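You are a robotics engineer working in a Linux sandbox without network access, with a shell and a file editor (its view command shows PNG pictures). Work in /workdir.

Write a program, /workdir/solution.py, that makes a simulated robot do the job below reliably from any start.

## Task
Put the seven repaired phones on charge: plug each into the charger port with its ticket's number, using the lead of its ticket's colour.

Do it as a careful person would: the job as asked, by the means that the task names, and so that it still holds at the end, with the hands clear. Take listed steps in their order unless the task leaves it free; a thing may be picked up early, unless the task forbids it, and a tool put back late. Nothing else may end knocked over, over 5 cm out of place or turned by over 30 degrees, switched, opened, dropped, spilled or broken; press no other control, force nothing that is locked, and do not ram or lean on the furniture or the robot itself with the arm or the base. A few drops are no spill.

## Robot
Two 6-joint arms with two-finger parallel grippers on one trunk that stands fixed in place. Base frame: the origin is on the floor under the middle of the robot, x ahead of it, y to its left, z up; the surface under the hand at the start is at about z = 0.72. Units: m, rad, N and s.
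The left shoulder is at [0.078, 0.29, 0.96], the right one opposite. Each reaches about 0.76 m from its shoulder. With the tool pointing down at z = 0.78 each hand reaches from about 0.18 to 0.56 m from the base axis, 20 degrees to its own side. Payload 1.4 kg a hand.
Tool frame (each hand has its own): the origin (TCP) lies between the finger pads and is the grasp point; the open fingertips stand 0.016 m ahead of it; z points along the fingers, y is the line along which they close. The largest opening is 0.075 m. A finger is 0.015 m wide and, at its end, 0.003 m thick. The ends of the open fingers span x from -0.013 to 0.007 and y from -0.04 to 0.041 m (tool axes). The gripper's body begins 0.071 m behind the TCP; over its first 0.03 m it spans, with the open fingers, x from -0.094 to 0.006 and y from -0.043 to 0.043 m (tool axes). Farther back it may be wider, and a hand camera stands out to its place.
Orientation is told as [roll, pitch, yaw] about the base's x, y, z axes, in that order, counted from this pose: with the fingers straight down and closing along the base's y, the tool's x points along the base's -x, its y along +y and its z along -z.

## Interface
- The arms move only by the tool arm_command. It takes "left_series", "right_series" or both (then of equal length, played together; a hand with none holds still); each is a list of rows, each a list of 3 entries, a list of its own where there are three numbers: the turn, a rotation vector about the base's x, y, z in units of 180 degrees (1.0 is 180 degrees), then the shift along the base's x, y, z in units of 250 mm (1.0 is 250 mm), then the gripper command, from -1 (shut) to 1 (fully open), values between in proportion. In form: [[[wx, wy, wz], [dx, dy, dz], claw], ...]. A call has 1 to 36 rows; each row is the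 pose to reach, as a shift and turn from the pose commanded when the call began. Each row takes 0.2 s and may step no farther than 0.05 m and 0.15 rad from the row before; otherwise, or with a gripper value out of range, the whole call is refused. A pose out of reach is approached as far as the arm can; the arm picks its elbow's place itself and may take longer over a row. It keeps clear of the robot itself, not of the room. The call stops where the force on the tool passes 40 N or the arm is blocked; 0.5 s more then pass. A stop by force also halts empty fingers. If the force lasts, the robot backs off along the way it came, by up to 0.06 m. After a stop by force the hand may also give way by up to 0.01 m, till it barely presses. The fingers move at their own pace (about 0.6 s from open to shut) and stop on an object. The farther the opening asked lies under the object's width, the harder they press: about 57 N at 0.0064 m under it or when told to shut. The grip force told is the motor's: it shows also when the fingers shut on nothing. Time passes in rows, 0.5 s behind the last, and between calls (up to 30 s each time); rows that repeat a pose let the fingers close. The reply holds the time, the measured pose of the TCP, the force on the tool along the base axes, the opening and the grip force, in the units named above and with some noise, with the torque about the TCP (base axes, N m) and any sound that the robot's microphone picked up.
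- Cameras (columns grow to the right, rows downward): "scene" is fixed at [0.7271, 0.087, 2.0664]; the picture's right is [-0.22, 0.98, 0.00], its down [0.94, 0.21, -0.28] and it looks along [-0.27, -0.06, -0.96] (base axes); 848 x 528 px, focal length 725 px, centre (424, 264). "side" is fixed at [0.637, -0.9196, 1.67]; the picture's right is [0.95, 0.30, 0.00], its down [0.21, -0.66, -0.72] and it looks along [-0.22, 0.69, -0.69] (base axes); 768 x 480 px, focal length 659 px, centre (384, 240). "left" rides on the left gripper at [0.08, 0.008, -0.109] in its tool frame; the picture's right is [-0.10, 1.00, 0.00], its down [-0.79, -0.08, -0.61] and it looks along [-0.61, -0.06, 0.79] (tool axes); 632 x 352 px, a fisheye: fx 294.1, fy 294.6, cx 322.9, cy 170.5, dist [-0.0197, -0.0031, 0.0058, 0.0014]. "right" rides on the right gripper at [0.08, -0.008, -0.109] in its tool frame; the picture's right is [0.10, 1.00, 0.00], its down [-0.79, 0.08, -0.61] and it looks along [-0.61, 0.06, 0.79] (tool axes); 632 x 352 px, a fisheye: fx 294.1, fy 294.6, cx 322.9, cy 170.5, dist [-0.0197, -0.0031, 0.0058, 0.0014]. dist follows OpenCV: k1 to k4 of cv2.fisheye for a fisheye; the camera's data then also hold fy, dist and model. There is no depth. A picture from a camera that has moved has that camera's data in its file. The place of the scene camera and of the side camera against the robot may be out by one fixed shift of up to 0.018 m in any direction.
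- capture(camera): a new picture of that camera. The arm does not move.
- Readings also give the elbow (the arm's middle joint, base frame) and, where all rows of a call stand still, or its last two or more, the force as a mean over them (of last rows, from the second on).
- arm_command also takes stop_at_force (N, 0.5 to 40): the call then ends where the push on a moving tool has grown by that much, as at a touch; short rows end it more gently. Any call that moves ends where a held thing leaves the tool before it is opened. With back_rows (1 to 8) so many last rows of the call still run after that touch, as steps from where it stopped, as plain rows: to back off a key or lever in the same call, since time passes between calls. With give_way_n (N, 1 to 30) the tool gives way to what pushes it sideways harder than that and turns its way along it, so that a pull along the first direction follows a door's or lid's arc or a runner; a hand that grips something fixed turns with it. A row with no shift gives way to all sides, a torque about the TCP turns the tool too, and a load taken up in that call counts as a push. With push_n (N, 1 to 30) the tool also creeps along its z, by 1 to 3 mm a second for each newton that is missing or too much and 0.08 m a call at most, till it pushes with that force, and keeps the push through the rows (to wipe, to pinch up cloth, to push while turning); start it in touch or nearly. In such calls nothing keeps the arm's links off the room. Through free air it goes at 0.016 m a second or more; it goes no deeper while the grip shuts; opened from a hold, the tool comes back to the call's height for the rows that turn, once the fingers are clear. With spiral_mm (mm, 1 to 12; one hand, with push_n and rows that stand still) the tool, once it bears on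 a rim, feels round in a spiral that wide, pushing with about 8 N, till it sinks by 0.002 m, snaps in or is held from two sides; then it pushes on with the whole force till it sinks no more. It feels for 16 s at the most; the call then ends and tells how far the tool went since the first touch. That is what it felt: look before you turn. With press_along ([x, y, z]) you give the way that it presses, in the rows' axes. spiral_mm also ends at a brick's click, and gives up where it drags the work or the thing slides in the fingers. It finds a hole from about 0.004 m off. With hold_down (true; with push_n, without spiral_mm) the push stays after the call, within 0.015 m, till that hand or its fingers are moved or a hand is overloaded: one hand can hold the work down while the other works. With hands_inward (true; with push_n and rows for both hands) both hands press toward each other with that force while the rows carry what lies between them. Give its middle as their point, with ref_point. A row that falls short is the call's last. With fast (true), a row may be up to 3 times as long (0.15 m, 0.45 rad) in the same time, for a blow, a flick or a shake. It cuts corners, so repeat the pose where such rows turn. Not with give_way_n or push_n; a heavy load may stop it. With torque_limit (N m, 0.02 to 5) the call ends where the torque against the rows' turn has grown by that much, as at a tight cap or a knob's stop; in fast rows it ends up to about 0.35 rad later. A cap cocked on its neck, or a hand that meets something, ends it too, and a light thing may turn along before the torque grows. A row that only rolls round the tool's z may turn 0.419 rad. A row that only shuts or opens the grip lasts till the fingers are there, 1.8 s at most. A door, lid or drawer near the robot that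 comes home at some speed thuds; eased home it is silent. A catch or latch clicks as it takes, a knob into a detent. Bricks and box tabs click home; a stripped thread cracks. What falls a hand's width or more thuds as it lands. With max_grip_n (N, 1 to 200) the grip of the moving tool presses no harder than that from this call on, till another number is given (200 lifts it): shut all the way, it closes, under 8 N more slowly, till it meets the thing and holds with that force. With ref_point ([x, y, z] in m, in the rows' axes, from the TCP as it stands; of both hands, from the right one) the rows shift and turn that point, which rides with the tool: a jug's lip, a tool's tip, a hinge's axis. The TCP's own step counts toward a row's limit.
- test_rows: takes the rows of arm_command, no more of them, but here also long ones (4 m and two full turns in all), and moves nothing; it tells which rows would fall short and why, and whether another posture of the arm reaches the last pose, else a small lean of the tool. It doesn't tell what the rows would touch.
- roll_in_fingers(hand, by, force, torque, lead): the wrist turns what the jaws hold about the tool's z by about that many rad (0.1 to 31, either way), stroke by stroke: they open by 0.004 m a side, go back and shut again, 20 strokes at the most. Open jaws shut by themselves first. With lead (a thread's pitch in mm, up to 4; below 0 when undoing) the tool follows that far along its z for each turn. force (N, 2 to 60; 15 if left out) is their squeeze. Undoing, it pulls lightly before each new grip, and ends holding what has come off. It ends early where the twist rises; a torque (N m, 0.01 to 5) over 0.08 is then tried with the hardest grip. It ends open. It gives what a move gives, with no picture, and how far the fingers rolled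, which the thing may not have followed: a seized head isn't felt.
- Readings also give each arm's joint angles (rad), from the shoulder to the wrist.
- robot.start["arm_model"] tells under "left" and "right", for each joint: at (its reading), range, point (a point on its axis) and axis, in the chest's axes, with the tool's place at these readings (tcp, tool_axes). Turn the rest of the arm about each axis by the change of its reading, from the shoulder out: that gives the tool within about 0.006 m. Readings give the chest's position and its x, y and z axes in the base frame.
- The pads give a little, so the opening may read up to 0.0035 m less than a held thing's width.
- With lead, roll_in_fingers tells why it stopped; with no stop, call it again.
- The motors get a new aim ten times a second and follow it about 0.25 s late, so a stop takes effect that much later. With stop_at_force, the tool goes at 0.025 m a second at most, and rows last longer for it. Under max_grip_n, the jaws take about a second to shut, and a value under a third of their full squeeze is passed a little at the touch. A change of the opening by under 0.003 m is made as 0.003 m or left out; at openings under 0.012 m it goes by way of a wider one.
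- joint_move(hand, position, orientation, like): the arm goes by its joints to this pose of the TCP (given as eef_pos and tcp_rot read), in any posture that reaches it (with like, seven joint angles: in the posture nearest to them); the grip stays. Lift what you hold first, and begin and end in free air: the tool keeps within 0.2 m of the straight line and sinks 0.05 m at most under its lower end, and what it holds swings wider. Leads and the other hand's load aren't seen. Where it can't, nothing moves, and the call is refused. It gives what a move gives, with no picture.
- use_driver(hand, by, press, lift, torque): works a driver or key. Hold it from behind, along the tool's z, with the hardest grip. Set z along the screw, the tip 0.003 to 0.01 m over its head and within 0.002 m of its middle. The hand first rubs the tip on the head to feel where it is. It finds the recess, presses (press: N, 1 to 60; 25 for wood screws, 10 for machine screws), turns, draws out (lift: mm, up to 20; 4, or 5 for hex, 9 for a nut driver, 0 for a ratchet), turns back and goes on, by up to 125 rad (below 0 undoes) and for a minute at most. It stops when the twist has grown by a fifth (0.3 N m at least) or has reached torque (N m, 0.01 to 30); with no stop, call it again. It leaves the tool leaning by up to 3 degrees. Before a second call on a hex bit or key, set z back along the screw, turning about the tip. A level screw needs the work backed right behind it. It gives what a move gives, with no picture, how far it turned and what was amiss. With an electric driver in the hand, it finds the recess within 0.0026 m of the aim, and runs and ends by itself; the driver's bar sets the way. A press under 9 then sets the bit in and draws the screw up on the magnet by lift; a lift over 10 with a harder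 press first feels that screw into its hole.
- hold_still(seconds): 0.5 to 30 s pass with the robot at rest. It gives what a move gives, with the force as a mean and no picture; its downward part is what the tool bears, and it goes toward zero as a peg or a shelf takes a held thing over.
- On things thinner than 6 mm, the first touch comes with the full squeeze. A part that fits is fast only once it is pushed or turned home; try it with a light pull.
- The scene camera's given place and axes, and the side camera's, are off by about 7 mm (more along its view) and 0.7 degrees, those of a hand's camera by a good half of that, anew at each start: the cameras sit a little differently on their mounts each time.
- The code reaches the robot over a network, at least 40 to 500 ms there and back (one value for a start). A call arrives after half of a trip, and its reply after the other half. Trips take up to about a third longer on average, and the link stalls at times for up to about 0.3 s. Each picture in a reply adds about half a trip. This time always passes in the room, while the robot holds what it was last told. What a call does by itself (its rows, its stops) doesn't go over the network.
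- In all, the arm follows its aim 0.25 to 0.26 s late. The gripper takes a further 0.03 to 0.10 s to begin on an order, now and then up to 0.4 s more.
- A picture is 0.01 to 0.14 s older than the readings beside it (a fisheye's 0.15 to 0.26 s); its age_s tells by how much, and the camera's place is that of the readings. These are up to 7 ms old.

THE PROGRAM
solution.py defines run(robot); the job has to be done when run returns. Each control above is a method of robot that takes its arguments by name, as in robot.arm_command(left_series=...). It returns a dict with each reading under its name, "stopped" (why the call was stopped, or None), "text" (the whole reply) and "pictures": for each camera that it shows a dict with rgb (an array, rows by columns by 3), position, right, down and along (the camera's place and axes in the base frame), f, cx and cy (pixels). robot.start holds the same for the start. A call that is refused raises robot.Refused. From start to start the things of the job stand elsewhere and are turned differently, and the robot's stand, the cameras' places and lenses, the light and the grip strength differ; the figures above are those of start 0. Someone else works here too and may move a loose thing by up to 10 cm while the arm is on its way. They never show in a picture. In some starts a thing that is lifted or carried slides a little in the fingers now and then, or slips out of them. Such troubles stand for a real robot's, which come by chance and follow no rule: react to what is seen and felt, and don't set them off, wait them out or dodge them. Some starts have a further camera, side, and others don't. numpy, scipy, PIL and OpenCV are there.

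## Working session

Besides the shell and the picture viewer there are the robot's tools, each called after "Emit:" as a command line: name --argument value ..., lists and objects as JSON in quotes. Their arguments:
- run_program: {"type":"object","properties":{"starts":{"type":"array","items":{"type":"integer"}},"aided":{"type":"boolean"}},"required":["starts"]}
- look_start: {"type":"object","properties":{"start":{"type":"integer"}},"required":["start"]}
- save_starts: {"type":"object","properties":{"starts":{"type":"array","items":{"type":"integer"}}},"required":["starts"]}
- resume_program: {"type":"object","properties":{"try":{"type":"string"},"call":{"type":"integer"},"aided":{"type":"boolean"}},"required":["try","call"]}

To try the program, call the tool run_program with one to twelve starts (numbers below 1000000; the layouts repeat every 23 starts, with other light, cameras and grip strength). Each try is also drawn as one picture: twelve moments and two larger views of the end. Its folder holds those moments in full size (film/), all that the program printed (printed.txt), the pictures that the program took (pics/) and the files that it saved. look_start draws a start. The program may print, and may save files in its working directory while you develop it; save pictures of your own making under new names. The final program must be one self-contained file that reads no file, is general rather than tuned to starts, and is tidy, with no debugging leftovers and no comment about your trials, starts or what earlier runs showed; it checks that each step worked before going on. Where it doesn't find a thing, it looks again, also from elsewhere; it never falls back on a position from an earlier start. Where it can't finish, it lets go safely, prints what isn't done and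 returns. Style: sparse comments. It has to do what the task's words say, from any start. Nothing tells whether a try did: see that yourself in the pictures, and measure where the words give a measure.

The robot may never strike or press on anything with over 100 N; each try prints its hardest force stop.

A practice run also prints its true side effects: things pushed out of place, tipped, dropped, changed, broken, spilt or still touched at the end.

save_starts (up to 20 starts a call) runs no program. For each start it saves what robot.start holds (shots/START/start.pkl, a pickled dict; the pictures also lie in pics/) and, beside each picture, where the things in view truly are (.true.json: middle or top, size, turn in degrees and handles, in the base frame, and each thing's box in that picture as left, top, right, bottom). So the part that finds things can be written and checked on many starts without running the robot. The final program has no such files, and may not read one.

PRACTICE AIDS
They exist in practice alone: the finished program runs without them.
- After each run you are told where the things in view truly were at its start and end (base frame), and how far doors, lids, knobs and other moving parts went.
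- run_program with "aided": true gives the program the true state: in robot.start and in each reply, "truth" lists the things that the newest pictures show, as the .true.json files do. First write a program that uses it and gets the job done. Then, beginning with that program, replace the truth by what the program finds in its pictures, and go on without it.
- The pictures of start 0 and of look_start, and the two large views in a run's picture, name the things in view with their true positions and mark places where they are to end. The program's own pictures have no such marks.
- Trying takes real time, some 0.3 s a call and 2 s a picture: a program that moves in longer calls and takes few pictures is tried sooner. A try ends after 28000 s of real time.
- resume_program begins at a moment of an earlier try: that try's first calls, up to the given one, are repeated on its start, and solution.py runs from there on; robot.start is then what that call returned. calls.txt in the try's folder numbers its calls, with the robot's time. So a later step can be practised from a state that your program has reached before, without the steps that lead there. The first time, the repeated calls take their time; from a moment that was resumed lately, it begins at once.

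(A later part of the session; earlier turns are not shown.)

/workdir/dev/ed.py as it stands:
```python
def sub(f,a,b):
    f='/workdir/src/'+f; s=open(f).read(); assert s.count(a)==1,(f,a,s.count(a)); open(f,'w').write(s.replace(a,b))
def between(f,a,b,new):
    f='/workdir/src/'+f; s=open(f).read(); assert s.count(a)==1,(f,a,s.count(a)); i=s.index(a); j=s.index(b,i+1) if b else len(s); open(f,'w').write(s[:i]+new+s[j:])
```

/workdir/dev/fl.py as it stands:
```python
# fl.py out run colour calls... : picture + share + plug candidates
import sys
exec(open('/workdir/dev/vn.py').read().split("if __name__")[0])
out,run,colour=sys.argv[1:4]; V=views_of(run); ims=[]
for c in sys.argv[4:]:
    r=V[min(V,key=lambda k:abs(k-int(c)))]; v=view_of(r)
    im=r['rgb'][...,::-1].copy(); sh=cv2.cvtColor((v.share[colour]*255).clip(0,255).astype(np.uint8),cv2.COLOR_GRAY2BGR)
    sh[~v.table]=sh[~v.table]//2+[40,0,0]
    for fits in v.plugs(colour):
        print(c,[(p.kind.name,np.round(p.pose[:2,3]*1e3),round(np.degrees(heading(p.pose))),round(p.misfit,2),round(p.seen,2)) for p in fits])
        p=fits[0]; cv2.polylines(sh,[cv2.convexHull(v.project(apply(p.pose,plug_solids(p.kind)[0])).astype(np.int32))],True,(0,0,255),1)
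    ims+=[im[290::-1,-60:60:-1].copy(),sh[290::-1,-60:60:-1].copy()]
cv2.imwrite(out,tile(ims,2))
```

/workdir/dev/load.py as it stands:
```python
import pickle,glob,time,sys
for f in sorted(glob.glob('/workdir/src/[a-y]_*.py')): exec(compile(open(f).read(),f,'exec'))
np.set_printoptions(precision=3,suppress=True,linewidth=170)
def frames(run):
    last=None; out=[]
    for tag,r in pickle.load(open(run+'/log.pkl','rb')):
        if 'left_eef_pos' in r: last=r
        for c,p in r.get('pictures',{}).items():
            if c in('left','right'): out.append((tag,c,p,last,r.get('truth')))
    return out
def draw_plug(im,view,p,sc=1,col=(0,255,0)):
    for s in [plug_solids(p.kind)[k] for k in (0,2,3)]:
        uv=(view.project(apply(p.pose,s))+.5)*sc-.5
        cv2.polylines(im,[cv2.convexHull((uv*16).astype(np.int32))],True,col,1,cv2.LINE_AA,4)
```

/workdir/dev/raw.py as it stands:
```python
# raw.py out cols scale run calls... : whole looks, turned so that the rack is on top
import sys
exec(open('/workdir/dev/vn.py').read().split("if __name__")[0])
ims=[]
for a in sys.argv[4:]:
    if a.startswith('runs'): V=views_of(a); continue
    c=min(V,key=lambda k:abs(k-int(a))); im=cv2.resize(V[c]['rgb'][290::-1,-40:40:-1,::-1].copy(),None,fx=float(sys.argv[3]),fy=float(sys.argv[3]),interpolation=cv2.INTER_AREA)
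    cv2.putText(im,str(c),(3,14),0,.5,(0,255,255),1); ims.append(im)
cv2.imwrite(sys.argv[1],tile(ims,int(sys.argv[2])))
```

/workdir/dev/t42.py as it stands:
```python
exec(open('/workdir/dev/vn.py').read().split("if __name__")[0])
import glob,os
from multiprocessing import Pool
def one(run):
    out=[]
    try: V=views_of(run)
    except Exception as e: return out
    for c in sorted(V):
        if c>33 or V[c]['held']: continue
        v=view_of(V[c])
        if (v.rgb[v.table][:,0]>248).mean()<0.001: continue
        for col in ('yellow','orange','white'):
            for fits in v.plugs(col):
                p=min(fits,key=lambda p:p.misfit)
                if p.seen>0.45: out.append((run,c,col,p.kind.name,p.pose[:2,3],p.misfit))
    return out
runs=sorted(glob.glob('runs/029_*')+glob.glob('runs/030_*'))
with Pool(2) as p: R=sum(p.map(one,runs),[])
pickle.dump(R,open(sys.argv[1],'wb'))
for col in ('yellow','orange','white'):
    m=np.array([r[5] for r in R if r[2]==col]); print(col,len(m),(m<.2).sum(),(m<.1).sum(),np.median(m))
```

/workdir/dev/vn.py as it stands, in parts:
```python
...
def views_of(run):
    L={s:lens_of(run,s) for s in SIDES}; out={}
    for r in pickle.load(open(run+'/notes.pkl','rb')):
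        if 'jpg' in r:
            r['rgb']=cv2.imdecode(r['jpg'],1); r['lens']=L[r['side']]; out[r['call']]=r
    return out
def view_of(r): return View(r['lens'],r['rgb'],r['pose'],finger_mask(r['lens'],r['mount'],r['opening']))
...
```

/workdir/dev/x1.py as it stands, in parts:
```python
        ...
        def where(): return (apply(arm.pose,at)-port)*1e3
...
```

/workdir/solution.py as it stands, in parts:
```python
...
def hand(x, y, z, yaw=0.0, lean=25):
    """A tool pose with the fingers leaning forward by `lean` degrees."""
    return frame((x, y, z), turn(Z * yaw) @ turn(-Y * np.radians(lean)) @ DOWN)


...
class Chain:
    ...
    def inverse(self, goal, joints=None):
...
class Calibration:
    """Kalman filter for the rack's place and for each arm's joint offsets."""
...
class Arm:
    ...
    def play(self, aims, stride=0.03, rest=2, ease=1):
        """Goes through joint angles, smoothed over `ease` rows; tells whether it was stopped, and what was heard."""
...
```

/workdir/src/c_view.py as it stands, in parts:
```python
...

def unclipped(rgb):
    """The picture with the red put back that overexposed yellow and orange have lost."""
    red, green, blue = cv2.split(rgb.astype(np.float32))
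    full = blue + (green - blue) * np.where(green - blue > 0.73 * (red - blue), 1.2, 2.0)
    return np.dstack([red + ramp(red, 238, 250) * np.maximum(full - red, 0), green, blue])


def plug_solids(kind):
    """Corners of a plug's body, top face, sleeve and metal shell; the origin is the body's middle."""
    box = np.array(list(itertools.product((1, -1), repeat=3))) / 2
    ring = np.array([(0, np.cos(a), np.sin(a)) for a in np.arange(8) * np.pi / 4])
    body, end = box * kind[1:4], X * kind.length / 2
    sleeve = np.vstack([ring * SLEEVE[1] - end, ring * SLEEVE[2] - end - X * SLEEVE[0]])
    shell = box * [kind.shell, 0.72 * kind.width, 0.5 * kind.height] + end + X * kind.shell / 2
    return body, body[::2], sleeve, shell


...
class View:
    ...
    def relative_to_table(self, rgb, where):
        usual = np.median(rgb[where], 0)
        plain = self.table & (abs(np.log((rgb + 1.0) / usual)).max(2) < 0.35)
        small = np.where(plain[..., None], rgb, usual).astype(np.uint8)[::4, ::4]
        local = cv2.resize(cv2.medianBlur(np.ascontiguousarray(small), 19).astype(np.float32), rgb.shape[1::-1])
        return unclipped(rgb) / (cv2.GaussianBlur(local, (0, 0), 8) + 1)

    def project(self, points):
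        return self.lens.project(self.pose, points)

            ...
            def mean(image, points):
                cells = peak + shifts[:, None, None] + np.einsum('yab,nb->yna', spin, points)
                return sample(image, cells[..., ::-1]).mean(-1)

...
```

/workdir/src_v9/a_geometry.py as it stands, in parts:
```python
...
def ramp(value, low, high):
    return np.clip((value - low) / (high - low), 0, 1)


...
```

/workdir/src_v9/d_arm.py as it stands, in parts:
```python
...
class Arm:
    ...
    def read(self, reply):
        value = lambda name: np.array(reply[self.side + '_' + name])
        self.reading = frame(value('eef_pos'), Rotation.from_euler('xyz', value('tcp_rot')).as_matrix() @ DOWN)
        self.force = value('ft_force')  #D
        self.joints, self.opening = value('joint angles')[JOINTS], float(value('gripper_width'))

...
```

View /workdir/v/a.png

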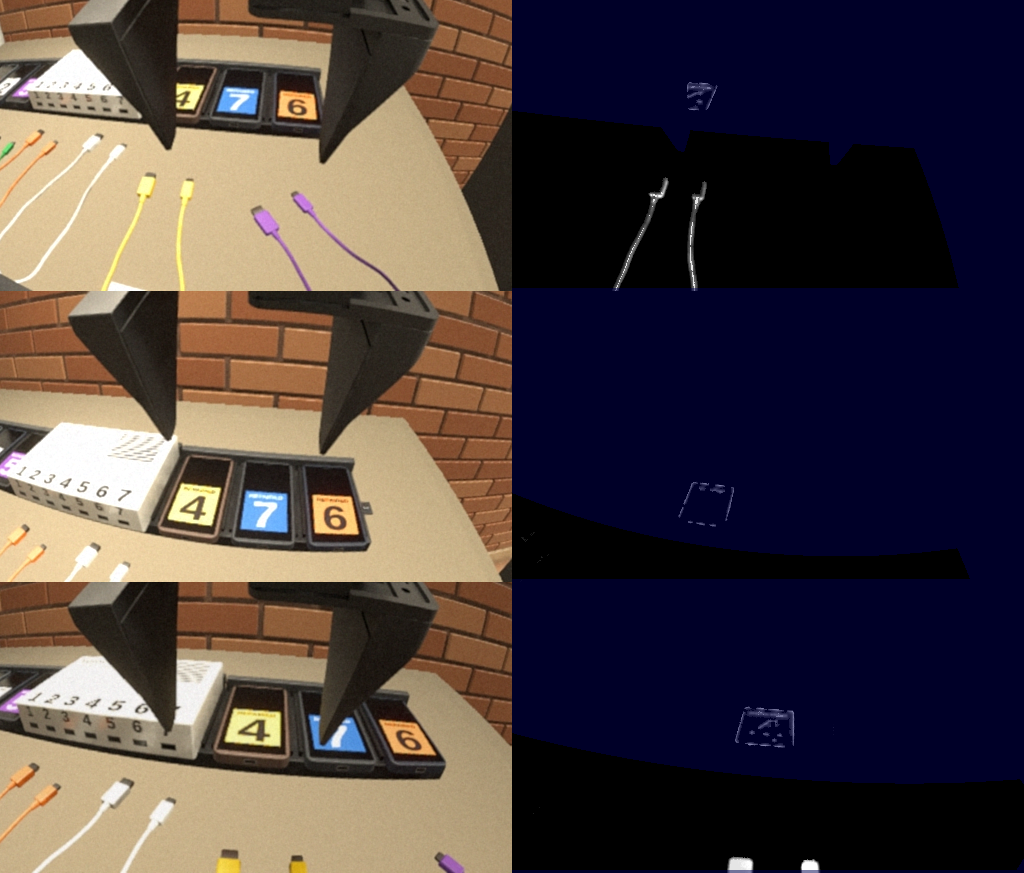

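```bash
cd /workdir; cat > dev/t43.py <<'E'
exec(open('/workdir/dev/vn.py').read().split("if __name__")[0])
V=views_of('runs/030_start114')
for c in (20,24,30):
  v=view_of(V[c])
  print(c,np.percentile(v.rgb.reshape(-1,3),[50,99,99.9,100],axis=0).tolist())
  for p in [(-.092,-.153,.0076),(-.097,-.2,.0064),(-.092,-.175,0)]:
    uv=v.project(np.array(p)).round().astype(int)
    print(p,v.rgb[uv[1]-1:uv[1]+2,uv[0]-1:uv[0]+2].reshape(-1,3).mean(0),v.tone[uv[1]-1:uv[1]+2,uv[0]-1:uv[0]+2].reshape(-1,3).mean(0))
R=pickle.load(open('/tmp/tick.pkl','rb'))
import collections
for run in sorted({r[0] for r in R}):
    y=[r for r in R if r[0]==run and r[2] in(4,)]
    if y:
        r=max(y,key=lambda r:r[5][2]); print(run[5:],r[1],r[5],r[6],end=' | ')
E
python3 dev/t43.py
```

```text
20 [[150.0, 110.0, 85.0], [255.0, 255.0, 252.0], [255.0, 255.0, 255.0], [255.0, 255.0, 255.0]]
(-0.092, -0.153, 0.0076) [255.    254.889 171.111] [1.204 1.279 1.109]
(-0.097, -0.2, 0.0064) [254.556 254.556 175.   ] [1.221 1.3   1.152]
(-0.092, -0.175, 0) [222.    195.667 151.222] [0.993 0.99  0.989]
24 [[168.0, 149.0, 114.0], [237.0, 234.0, 231.0], [243.0, 240.0, 238.0], [255.0, 247.0, 243.0]]
(-0.092, -0.153, 0.0076) [81.111 66.667 32.333] [0.433 0.401 0.252]
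(-0.097, -0.2, 0.0064) [235.111 219.556  92.333] [1.259 1.325 0.722]
(-0.092, -0.175, 0) [45.    40.667 34.   ] [0.241 0.245 0.266]
30 [[131.0, 93.0, 68.0], [245.0, 242.0, 241.0], [250.0, 246.0, 245.0], [255.0, 250.0, 255.0]]
(-0.092, -0.153, 0.0076) [240.667 203.556  58.556] [1.215 1.163 0.431]
(-0.097, -0.2, 0.0064) [nan nan nan] [nan nan nan]
(-0.092, -0.175, 0) [196.444 175.889 134.333] [0.992 1.005 0.988]
025_start30 20 [254.701 254.697 139.094] [1.23  1.392 0.915] | 025_start33 14 [196.927 178.652  43.998] [1.641 1.567 0.444] | 025_start34 14 [236.535 219.969  80.322] [1.469 1.517 0.681] | 025_start35 14 [225.402 196.446  61.   ] [1.576 1.584 0.622] | 025_start36 14 [253.698 249.861 114.418] [1.417 1.542 0.848] | 025_start37 14 [237.391 219.455  78.482] [1.502 1.545 0.66 ] | 027_start1 18 [242.916 198.011  30.081] [1.547 1.414 0.276] | 027_start30 18 [241.531 236.043 127.968] [1.365 1.513 0.984] | 027_start33 18 [214.224 194.89   47.898] [1.623 1.559 0.439] | 027_start34 18 [254.396 243.352  90.347] [1.429 1.521 0.69 ] | 027_start35 18 [223.004 194.723  61.348] [1.582 1.596 0.632] | 027_start37 16 [251.021 232.411  83.416] [1.494 1.539 0.662] | 028_start48 18 [254.641 245.153  57.68 ] [1.543 1.602 0.465] | 028_start52 16 [254.537 238.343  48.729] [1.601 1.6   0.393] | 028_start53 18 [250.721 223.809  45.309] [1.649 1.554 0.378] | 028_start56 30 [254.919 254.936 149.809] [1.191 1.288 0.842] | 028_start57 18 [237.977 198.348  33.121] [1.641 1.55  0.328] | 028_start58 18 [245.105 210.485  36.285] [1.667 1.559 0.316] | 028_start60 30 [254.894 254.    132.066] [1.335 1.53  1.016] | 028_start66 30 [254.949 254.    139.558] [1.288 1.419 0.937] | 029_start69 18 [254.614 254.636 101.633] [1.376 1.543 0.758] | 029_start70 18 [254.251 229.211  64.107] [1.541 1.508 0.493] | 029_start72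 18 [254.84  241.732  81.   ] [1.456 1.465 0.574] | 029_start73 33 [224.884 202.08   79.211] [1.584 1.519 0.707] | 029_start74 18 [254.701 253.693  70.812] [1.348 1.475 0.517] | 029_start75 16 [229.302 203.396  35.94 ] [1.662 1.529 0.307] | 029_start76 18 [254.337 237.377  36.916] [1.47  1.593 0.313] | 029_start77 18 [254.906 231.198  45.834] [1.564 1.584 0.388] | 029_start78 18 [242.071 227.337  82.731] [1.45  1.506 0.673] | 029_start82 18 [239.261 207.694  49.536] [1.639 1.562 0.45 ] | 029_start83 16 [254.968 230.606  51.104] [1.545 1.558 0.433] | 029_start87 16 [246.656 232.146  83.375] [1.561 1.579 0.689] | 030_start102 28 [255.    249.176  87.182] [1.483 1.567 0.641] | 030_start103 18 [254.019 247.317  63.326] [1.512 1.565 0.473] | 030_start104 18 [255.    250.643  90.857] [1.433 1.519 0.649] | 030_start106 16 [251.665 229.186  69.527] [1.583 1.549 0.57 ] | 030_start107 18 [251.485 199.745  28.515] [1.677 1.573 0.285] | 030_start108 18 [254.96  225.814  67.547] [1.509 1.526 0.568] | 030_start109 18 [254.892 224.88   55.277] [1.564 1.53  0.461] | 030_start111 18 [254.248 247.056 114.078] [1.436 1.544 0.845] | 030_start114 18 [254.75  254.825 190.949] [1.079 1.219 1.179] | 030_start92 18 [243.188 210.332  49.212] [1.643 1.581 0.456] | 030_start94 18 [254.528 220.785  55.101] [1.533 1.502 0.452] | 030_start98 16 [249.115 212.245  35.45 ] [1.683 1.561 0.308] | /workdir/dev/t43.py:8: RuntimeWarning: Mean of empty slice.
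  print(p,v.rgb[uv[1]-1:uv[1]+2,uv[0]-1:uv[0]+2].reshape(-1,3).mean(0),v.tone[uv[1]-1:uv[1]+2,uv[0]-1:uv[0]+2].reshape(-1,3).mean(0))
numpy/_core/_methods.py:136: RuntimeWarning: invalid value encountered in divide
  ret = um.true_divide(
```

```bash
cd /workdir; cat > /tmp/e.py <<'E'
exec(open('/workdir/dev/ed.py').read())
between('c_view.py','def unclipped(rgb):','def plug_solids','''def tone_of(rgb, table):
    """Colours relative to the table's, with the red and green put back that overexposed yellow and orange have lost."""
    red, green, blue = cv2.split(rgb.astype(np.float32))
    burnt = ramp(green, 244, 252) * ramp(green / table[..., 1] - blue / table[..., 2], 0.02, 0.08)
    green = np.maximum(green, 1.8 * burnt * blue)
    full = blue + (green - blue) * np.where(green - blue > 0.73 * (red - blue), 1.2, 2.0)
    return np.dstack([red + ramp(red, 238, 250) * np.maximum(full - red, 0), green, blue]) / table


''')
sub('c_view.py','return unclipped(rgb) / (cv2.GaussianBlur(local, (0, 0), 8) + 1)','return tone_of(rgb, cv2.GaussianBlur(local, (0, 0), 8) + 1)')
E
python3 /tmp/e.py; python3 dev/t42.py /tmp/after.pkl 2>/dev/null;  python3 dev/fl.py v/a.png runs/030_start114 yellow 20 ; python3 dev/fl.py v/b.png runs/030_start114 white 20; python3 dev/fl.py v/c.png runs/030_start114 orange 20; python3 -c "
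import cv2,numpy as np
cv2.imwrite('v/a.png',np.vstack([cv2.imread('v/%s.png'%c) for c in 'abc']))"
```

```text
yellow 363 263 258 0.026323126709868493
orange 357 310 286 0.023545855399333564
white 405 307 230 0.08086943587944885
20 [('wide', array([ -99., -199.]), 8, np.float64(0.29), 1.0), ('narrow', array([ -98., -200.]), 3, np.float64(0.13), np.float64(0.99))]
20 [('wide', array([-102., -152.]), 4, np.float64(0.11), np.float64(1.0)), ('narrow', array([-101., -151.]), 2, np.float64(0.16), np.float64(0.99))]
20 [('wide', array([-55., -92.]), -15, np.float64(0.15), 1.0), ('narrow', array([-52., -90.]), -13, np.float64(0.05), np.float64(0.99))]
20 [('wide', array([-43., -43.]), -15, np.float64(0.05), 1.0), ('narrow', array([-41., -42.]), -18, np.float64(0.11), np.float64(1.0))]
20 [('wide', array([-53.,  70.]), -12, np.float64(0.14), 1.0), ('narrow', array([-52.,  70.]), -13, np.float64(0.12), 1.0)]
20 [('wide', array([-68.,  26.]), -15, np.float64(0.26), 1.0), ('narrow', array([-66.,  25.]), -14, np.float64(0.13), 1.0)]
```

View /workdir/v/a.png

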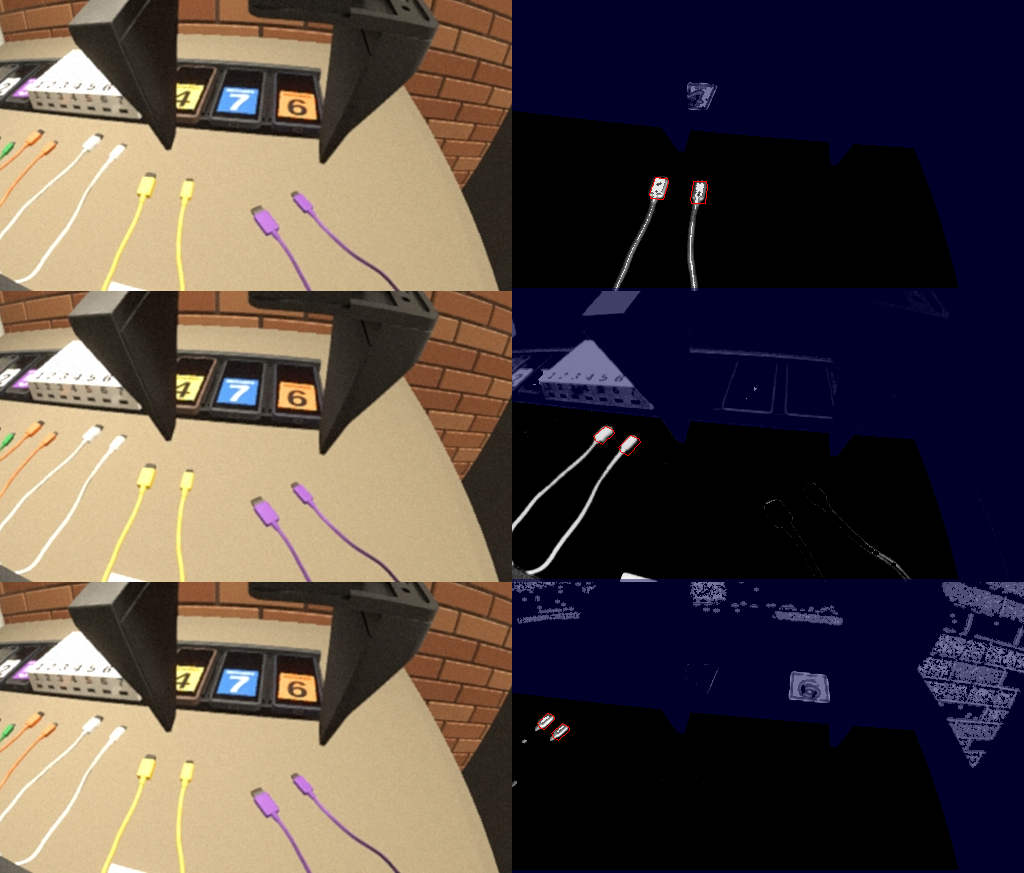

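```bash
cd /workdir; cat dev/probe_main.py; sed -n '340,353p' runs/030_start94/calls.txt | cut -c1-200; awk '$1>=336 && $1<=352' runs/030_start94/notes.txt | cut -c1-220; ls runs/030_start94/pics | head -5;  ls runs/030_start94/pics | wc -l
```

```text
def run(robot):
    job = Job(robot)
    job.locate_rack()
    job.survey()
340 946.1 s capture
341 949.1 s arm_command
342 949.4 s capture
343 952.7 s arm_command
344 953.0 s capture
345 956.3 s arm_command
346 959.2 s arm_command
347 959.5 s capture
348 962.2 s arm_command
349 966.1 s arm_command
350 967.1 s arm_command
351 971.2 s arm_command
352 971.7 s capture
353 974.8 s arm_command
336 look right 223 0.9409 [ 1.81 -1.3  -0.24 -0.47 -0.39  0.16]
336 plug white wide [ -22.6 -122.2]mm 25.45 0.1537 0.9922 3
336 plug white narrow [ -40.3 -122.7]mm -5.691 0.3055 0.9845 3
336 #### turn white 0.2606 0 [('w', 0.26), ('b', -0.22), ('p', 0.18), ('y', -0.14)]
336 hand [17.5  2.2  0.6]mm
336 == pick white narrow right 25 False True
338 look right 229 0.9502 [ 0.74 -2.   -0.23 -0.15 -0.66 -0.06]
338 plug white wide [ -23.1 -121.8]mm 26.62 0.1731 0.9958 1
340 look right 158 0.9029 [-0.73 -1.32  1.87 -1.27  0.31 -0.53]
340 plug white wide [ -22.6 -122.4]mm 25.55 0.09505 1 6
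340 plug white narrow [ -50.3 -121.1]mm 4.933 0.452 0.9673 6
340 == pick white narrow right 25 False True
342 look right 241 0.8638 [-0.97 -1.43 -2.19  0.22 -0.43 -0.55]
342 plug white wide [ -22.7 -121.9]mm 26.09 0.1419 0.9943 2
342 plug white narrow [ -38.3 -122.9]mm -6.584 0.3377 0.985 2
344 look right 204 0.9488 [ 0.46 -0.36  1.88 -0.26  0.51  0.1 ]
344 close 0.3581 0.3791 0.998 60.78 crossed 64.23
344 clutter [ 3.63 15.73]
345 down [ 2.53 -7.07 -2.04  2.75  0.68 -0.19] F 0.6 sag (np.float64(0.3), np.float64(-2.8))
346 width 10.3
347 look right 153 0.9 [ 0.48 -1.46  0.09  0.93  0.49  0.01]
347 held -0.5848 3.731 [ 2.1 -0.5  0. ]mm 0.09203 0.7745 -1.225
349 STOP right stopped in row 16 (right hand): the force on the tool passed its limit at 40 N (the readings are from after the stop); the commanded pose is now the m []
349 !! TROUBLE white - the right arm was stopped on its way
352 look right 253 0.9167 [-0.4  -0.89  1.89 -0.21  0.84  0.24]
000_left.json
000_left.png
000_right.json
000_right.png
000_scene.json
548
```

```bash
cd /workdir; cp solution.py /tmp/solution_keep.py; cat > dev/probe2_main.py <<'E'

def run(robot):
    cal = Calibration(); cal.state[0]=0.5
    arm = Arm(robot, 'right', cal)
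    arm.claw=-1
    print(arm.reading[:3,3], arm.opening)
    from PIL import Image
    p=arm.reading
    for k,z in enumerate((0.85,0.92,0.99,1.06)):
        goal=hand(p[0,3],p[1,3],z,lean=25+(z-0.77)*120)
        st=arm.play([arm.chain.inverse(goal,arm.joints)[0]],stride=0.02)
        print(z,st,arm.force,arm.opening)
        for cam in ('scene','left','side'):
            try: robot.capture(camera=cam)
            except Exception as e: print(e)
        if st[0]: break
E
python3 - <<'E'
import json
for c in ('scene','left','right'): 
    import os; print(os.path.exists('/workdir/runs/030_start94/pics/000_%s.png'%c))
print([f for f in os.listdir('/workdir/runs/030_start94/pics') if 'side' in f])
E
python3 dev/raw.py v/a.png 3 0.9 runs/030_start94 336 340 344 347 352 354
```

```text
True
True
True
['000_side.json', '000_side.png']
```

View /workdir/v/a.png

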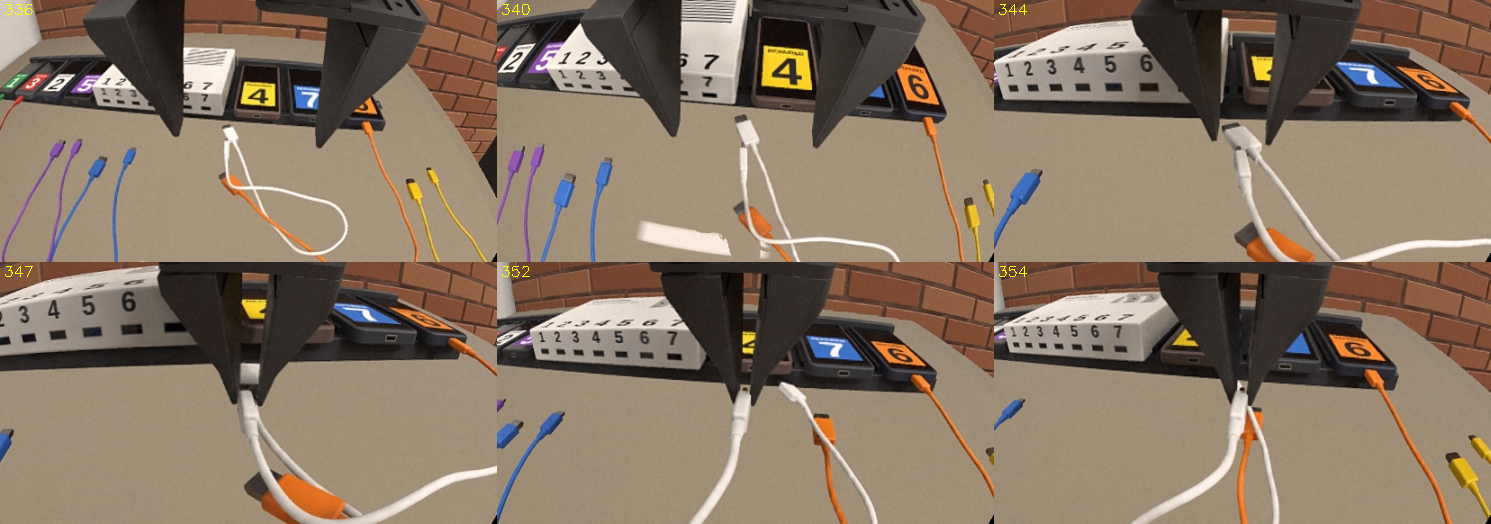

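```bash
cd /workdir; ls dev; cat dev/r2.py | head -30; awk '$1>=553 && $1<=612' runs/030_start94/notes.txt | grep -v ' look ' | cut -c1-160; python3 dev/vn.py v/a.png 3 4 120 110 runs/030_start94 555n 557n 560n 566n 607n 609n 612n 618n
```

```text
all011.pkl
am0.py
ba0.py
ba1.pkl
ba1.py
base0.py
base1.py
build.sh
c1.py
cmpfit.py
cmpv.py
cr.py
cross.py
d1.py
e1.py
ed.py
eg.py
em0.py
em1.py
f1.py
f2.pkl
f2.py
final.sh
fing.py
fl.py
geo.py
hi.py
kin.py
land.py
lint.py
load.py
lock0.py
locks.pkl
mont.py
o1.py
ov.py
ov2.py
ov3.py
ov4.py
p.sh
p1.pkl
p1.py
p2.py
p3.py
p4.py
pl.py
pl2.py
probe2_main.py
probe_main.py
q1.py
r2.py
r3.py
r4.py
racks.pkl
raw.py
reach.py
rk.py
rk2.py
s1.py
sd.py
shots.py
shr.py
sm.py
so.py
so2.pkl
so2.py
st.py
t1.py
t2.py
t3.py
t30.py
t4.py
t40.py
t41.py
t42.py
t43.py
tail.py
tn.py
top.py
top2.py
tr.py
traces.pkl
trk.py
tt.py
vn.py
w1.py
w2.pkl
w2.py
x1.py
x2.py
x3.py
x4.py
x5.py
zoom.py
exec(open('dev/load.py').read())
def note(*a,**k): pass
class R: pass
R.start=pickle.load(open('shots/0/start.pkl','rb'))
racks=pickle.load(open('dev/racks.pkl','rb'))
def setup(k):
    c=Calibration(); c.state[:4]=racks[k]; return c,[Arm(R,s,c) for s in SIDES]
if __name__=='__main__':
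  print(R.start['arm_model']['left']['range'])
  for k in (6,14,18,7,4,12,20,5):
    c,arms=setup(k); print('layout',k,racks[k])
    for a in arms:
      print('  ',a.side,' '.join('%d:'%n+'/'.join('%.2f'%a.solve(shifted(grip_pose(seated_pose(charger_port(n),WIDE),WIDE,Grip(a,lean,False)),Z*0.027+X*0.015))[1] for lean in (12,25,35)) for n in ((1,2,3,5) if a.side=='left' else (1,7))))
  c,arms=setup(14)
  for x in (-0.085,-0.12):
   for y in np.arange(0.06,0.33,0.03):
    print(x,'%.2f'%y,''.join('#' if can_work_at(arms[1],grip_pose(flat(x,y,0,np.radians(w)),WIDE,Grip(arms[1],25,False))) else '.' for w in range(-90,91,10)),''.join('#' if can_work_at(arms[0],grip_pose(flat(x,y,0,np.radians(w)),WIDE,Grip(arms[0],25,False))) else '.' for w in range(-90,91,10)))
553 #### turn white 0.2606 0.5 [('w', 0.26), ('p', 0.18)]
553 hand [-32.1  72.6   0.6]mm
553 == pick white narrow left 25 False True
556 plug white narrow [-83.8 218.4]mm -11.34 0.05826 1 2
556 plug white wide [-105.2  294.3]mm 53.41 0.08313 0.9272 2
558 close 0.06012 0.08902 1 0 crossed 0
558 clutter [-4.2 -2.4]
559 down [ 3.6   6.28 -7.52 -1.42 -1.21 -1.21] F 3.6 sag (np.float64(0.4), np.float64(-0.3))
560 width 11.2
561 held -0.6762 2.486 [ 4.1 -0.8  0. ]mm 0.03393 0.8413 1.05
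566 plug white wide [-129.   268.7]mm 27.28 0.01468 0.9987 6
566 landed [24.5 39.2]mm 0.047 27.28 -0.129 0.04765 0.03565 
568 hold 0.0109 [0.4 0.  0.6]mm 0.04012 0.7505 [-0.  -0.  -0.1]mm pitch 2.708 0.02491
568 port [ 0.5 -0.2  0. ]mm 0.9623
569 near [-3.  -1.8  1.9]mm
570 astray [8.6 0.  4.5]mm
572 hold 0.0109 [ 0.3 -0.   0.6]mm 0.06317 0.7303 [-0.3  0.  -0.6]mm pitch 5.239 0.042
572 port [ 0.5 -0.4  0. ]mm 0.9685
573 near [-4.1  0.3 -0.5]mm
574 astray [15.2 -1.5  8.7]mm
575 !! TROUBLE white - it would not go into its port
580 plug white wide [-107.   298.7]mm 63.73 0.1365 0.8721 4
580 put [-65.  238.9]mm 0
605 plug green wide [-95.  438.8]mm -12.19 0.02382 1 1
605 plug yellow wide [-102.1 -116.3]mm -8.669 0.01458 0.9946 5
605 plug orange wide [ -53.5 -166. ]mm -21.46 0.02454 0.9783 6
605 plug red wide [-109.   341.7]mm -11.48 0.009256 1 1
605 plug purple narrow [-83.5 107.6]mm 8.448 0.01309 1 2
605 plug purple wide [-97.1 141.4]mm 6.096 0.01095 1 2
605 plug blue wide [ -96.2 -212.4]mm -8.091 0.007976 0.9994 8
605 plug white narrow [-70.5 238. ]mm 1.408 0.03016 0.9812 15
605 plug white wide [-108.4  297.8]mm 58.98 0.1957 0.9232 15
605 #### turn white 0.2606 0.5 [('w', 0.26), ('p', 0.18)]
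605 hand [-36.4  60.7   0.6]mm
605 == pick white narrow left 25 False True
608 plug white wide [-108.   299.2]mm 61.23 0.172 0.8626 2
608 plug white narrow [-68.7 238.5]mm -2.011 0.05714 0.9912 2
610 close 0.06623 0.1093 1 0 crossed 0
610 clutter [-4.2 -2.4]
611 down [ 4.06  1.66 -4.73 -0.58 -0.53 -1.19] F 1.4 sag (np.float64(0.1), np.float64(0.1))
612 width 12.6
```

View /workdir/v/a.png

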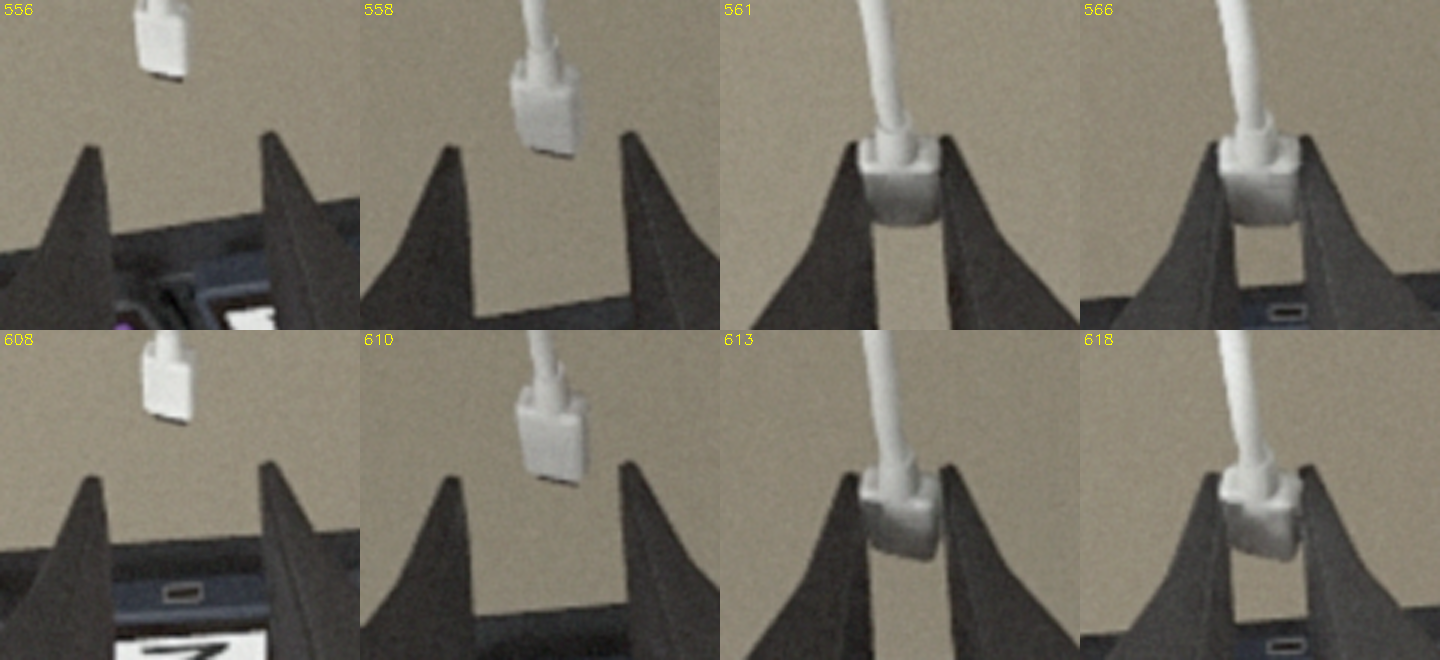

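```bash
cd /workdir; python3 - <<'E'
import glob,re,collections
W=collections.defaultdict(list)
for run in glob.glob('runs/029_*')+glob.glob('runs/030_*'):
    kind=None;w=None
    for l in open(run+'/notes.txt'):
        s=l.split()
        if s[1]=='==' : kind=s[4] if s[2]=='pick' else None; w=None
        if s[1]=='width' and kind: w=float(s[2])
        if s[1]=='hold' and w: h=float(s[2])*1e3
        if s[1]=='heard:' and 'snap' in l and w: W[kind,'ok'].append((w,h)); w=None
        if s[1]=='!!' and w and ('would not' in l or 'slid' in l): W[kind,'bad'].append((w,h)); w=None
import numpy as np
for k,v in W.items():
    v=np.array(v); print(k,len(v),np.percentile(v,[0,1,50,99,100],axis=0).T.round(1).tolist() if k[1]=='ok' else v.round(1).tolist())
E
awk '$1>=47 && $1<=80' runs/030_start94/notes.txt | grep -v ' look ' | cut -c1-140; python3 dev/raw.py v/a.png 3 0.9 runs/030_start94 49 58 62 66 70 24
```

```text
('narrow', 'ok') 160 [[10.9, 10.9, 11.1, 11.4, 11.5], [10.5, 10.5, 10.8, 10.9, 10.9]]
('wide', 'ok') 153 [[15.0, 15.0, 15.2, 15.4, 15.5], [14.6, 14.6, 14.8, 14.9, 14.9]]
('narrow', 'bad') 9 [[11.0, 10.6], [12.5, 6.1], [12.6, 11.5], [11.2, 10.9], [12.6, 11.2], [12.7, 12.2], [12.6, 11.8], [12.7, 12.2], [11.2, 10.9]]
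47 plug yellow narrow [ -42.4 -199.9]mm 10.6 0.03548 1 4
47 plug yellow wide [ -53.3 -153.5]mm 10.05 0.0149 1 4
47 #### turn orange -0.2983 0 [('o', -0.3), ('b', 0.04), ('r', 0.34), ('g', 0.42), ('w', 0.26), ('y', -0.14), ('b', -0.22), ('p', 0.06), ('p
47 hand [-5.3 47.2  0.6]mm
47 == pick orange narrow right 25 False True
49 plug orange narrow [-58.1  -1.1]mm -11.57 0.01232 1 2
49 plug orange wide [-54.3  45.4]mm -1.277 0.009221 0.9892 2
51 close 0.01847 0.1465 0.9972 0 crossed 0
51 clutter [-4.19 -2.39]
52 down [-2.55 -8.37 -3.17  0.62  1.47 -1.22] F 0.5 sag (np.float64(0.4), np.float64(-2.3))
53 width 11.1
54 held -1.121 2.347 [ 1.6 -0.3  0. ]mm 0.01833 0.8152 0.4301
59 unseen
63 in lane white 17
63 unseen
67 in lane white 144
67 unseen
71 in lane white 226
71 plug orange wide [-107.9 -243.2]mm 43.01 0.042 0.9818 1
71 landed [68.9 90.7]mm 0.083 43.01 -0.1079 0.04765 0.0331 curled
73 hold 0.0108 [0.2 0.  0.2]mm 0.004942 0.8008 [0.2 0.  0.2]mm pitch -2.133 0.004721
73 port [0.  1.2 0. ]mm 0.9422
74 near [-3.9 -0.6  1.3]mm
75 touch [ 4.  -0.6  3. ]mm
76 try [4.  0.  1.5]mm [ 5.3  0.8 -1. ]mm [ 0.   0.7 -2.3]mm
77 heard: snap
77 push 15 [10.8  1.2 -1.8]mm
```

View /workdir/v/a.png

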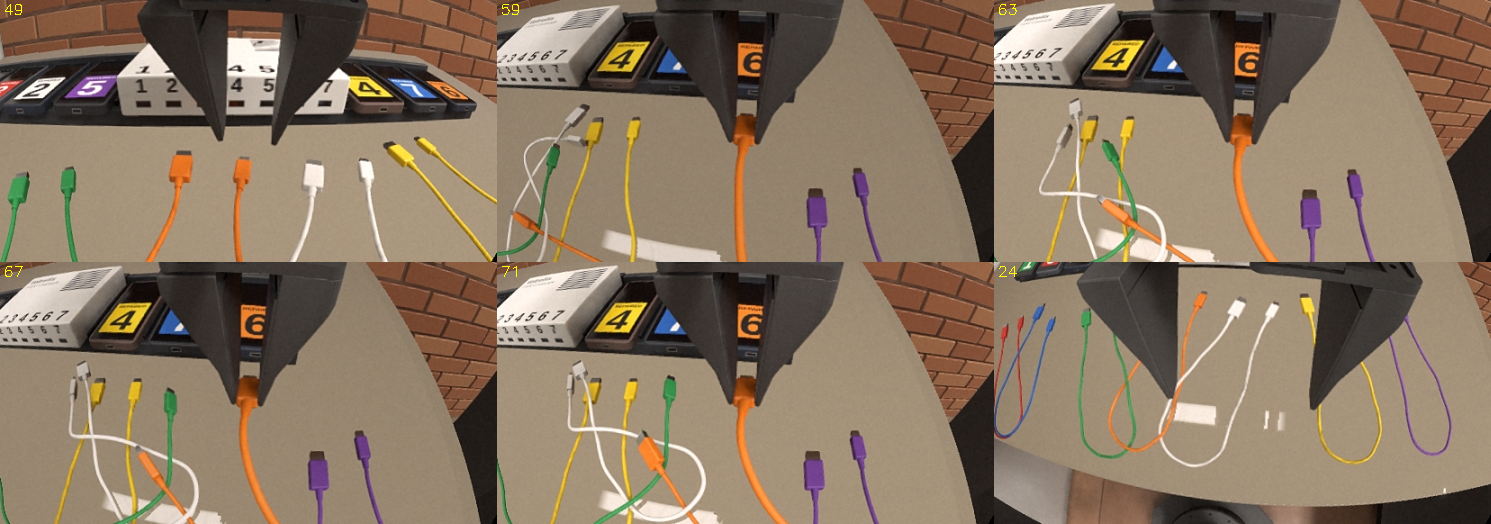

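```bash
cd /workdir; for r in runs/02[5-9]_* runs/030_*; do [ -f $r/notes.txt ] && python3 dev/sm.py $r 2>/dev/null | tr '|' '\n' | grep -H --label=$r 'unseen' | cut -c1-150; done; grep -h 'in lane' runs/029_*/notes.txt runs/030_*/notes.txt | awk '$5>40' | tr '\n' ';'
```

```text
runs/029_start69: 331 G@42 nl(unseen)(unseen)(unseen)(unseen).+ 
runs/029_start69: 696 G@42 nl nl(lost)(unseen)(unseen)(unseen)(unseen)!SLID>-8,38(lost) 
runs/029_start69: 760 G@42 nl(unseen)(unseen)(unseen)(unseen)!SLID>-8,39(tip) END 796
runs/030_start92: 299 B@-22 nr[46](unseen)[23].+ 
runs/030_start94: 47 O@-30 nr(unseen)(unseen)(unseen)[79c].+ DRAG-W 
67 in lane white 144;71 in lane white 226;
```

Emit:
save_starts --starts '[94]'

```text
shots/94: start.pkl, pics/000_scene.true.json, pics/000_right.true.json, pics/000_left.true.json, pics/000_side.true.json
```

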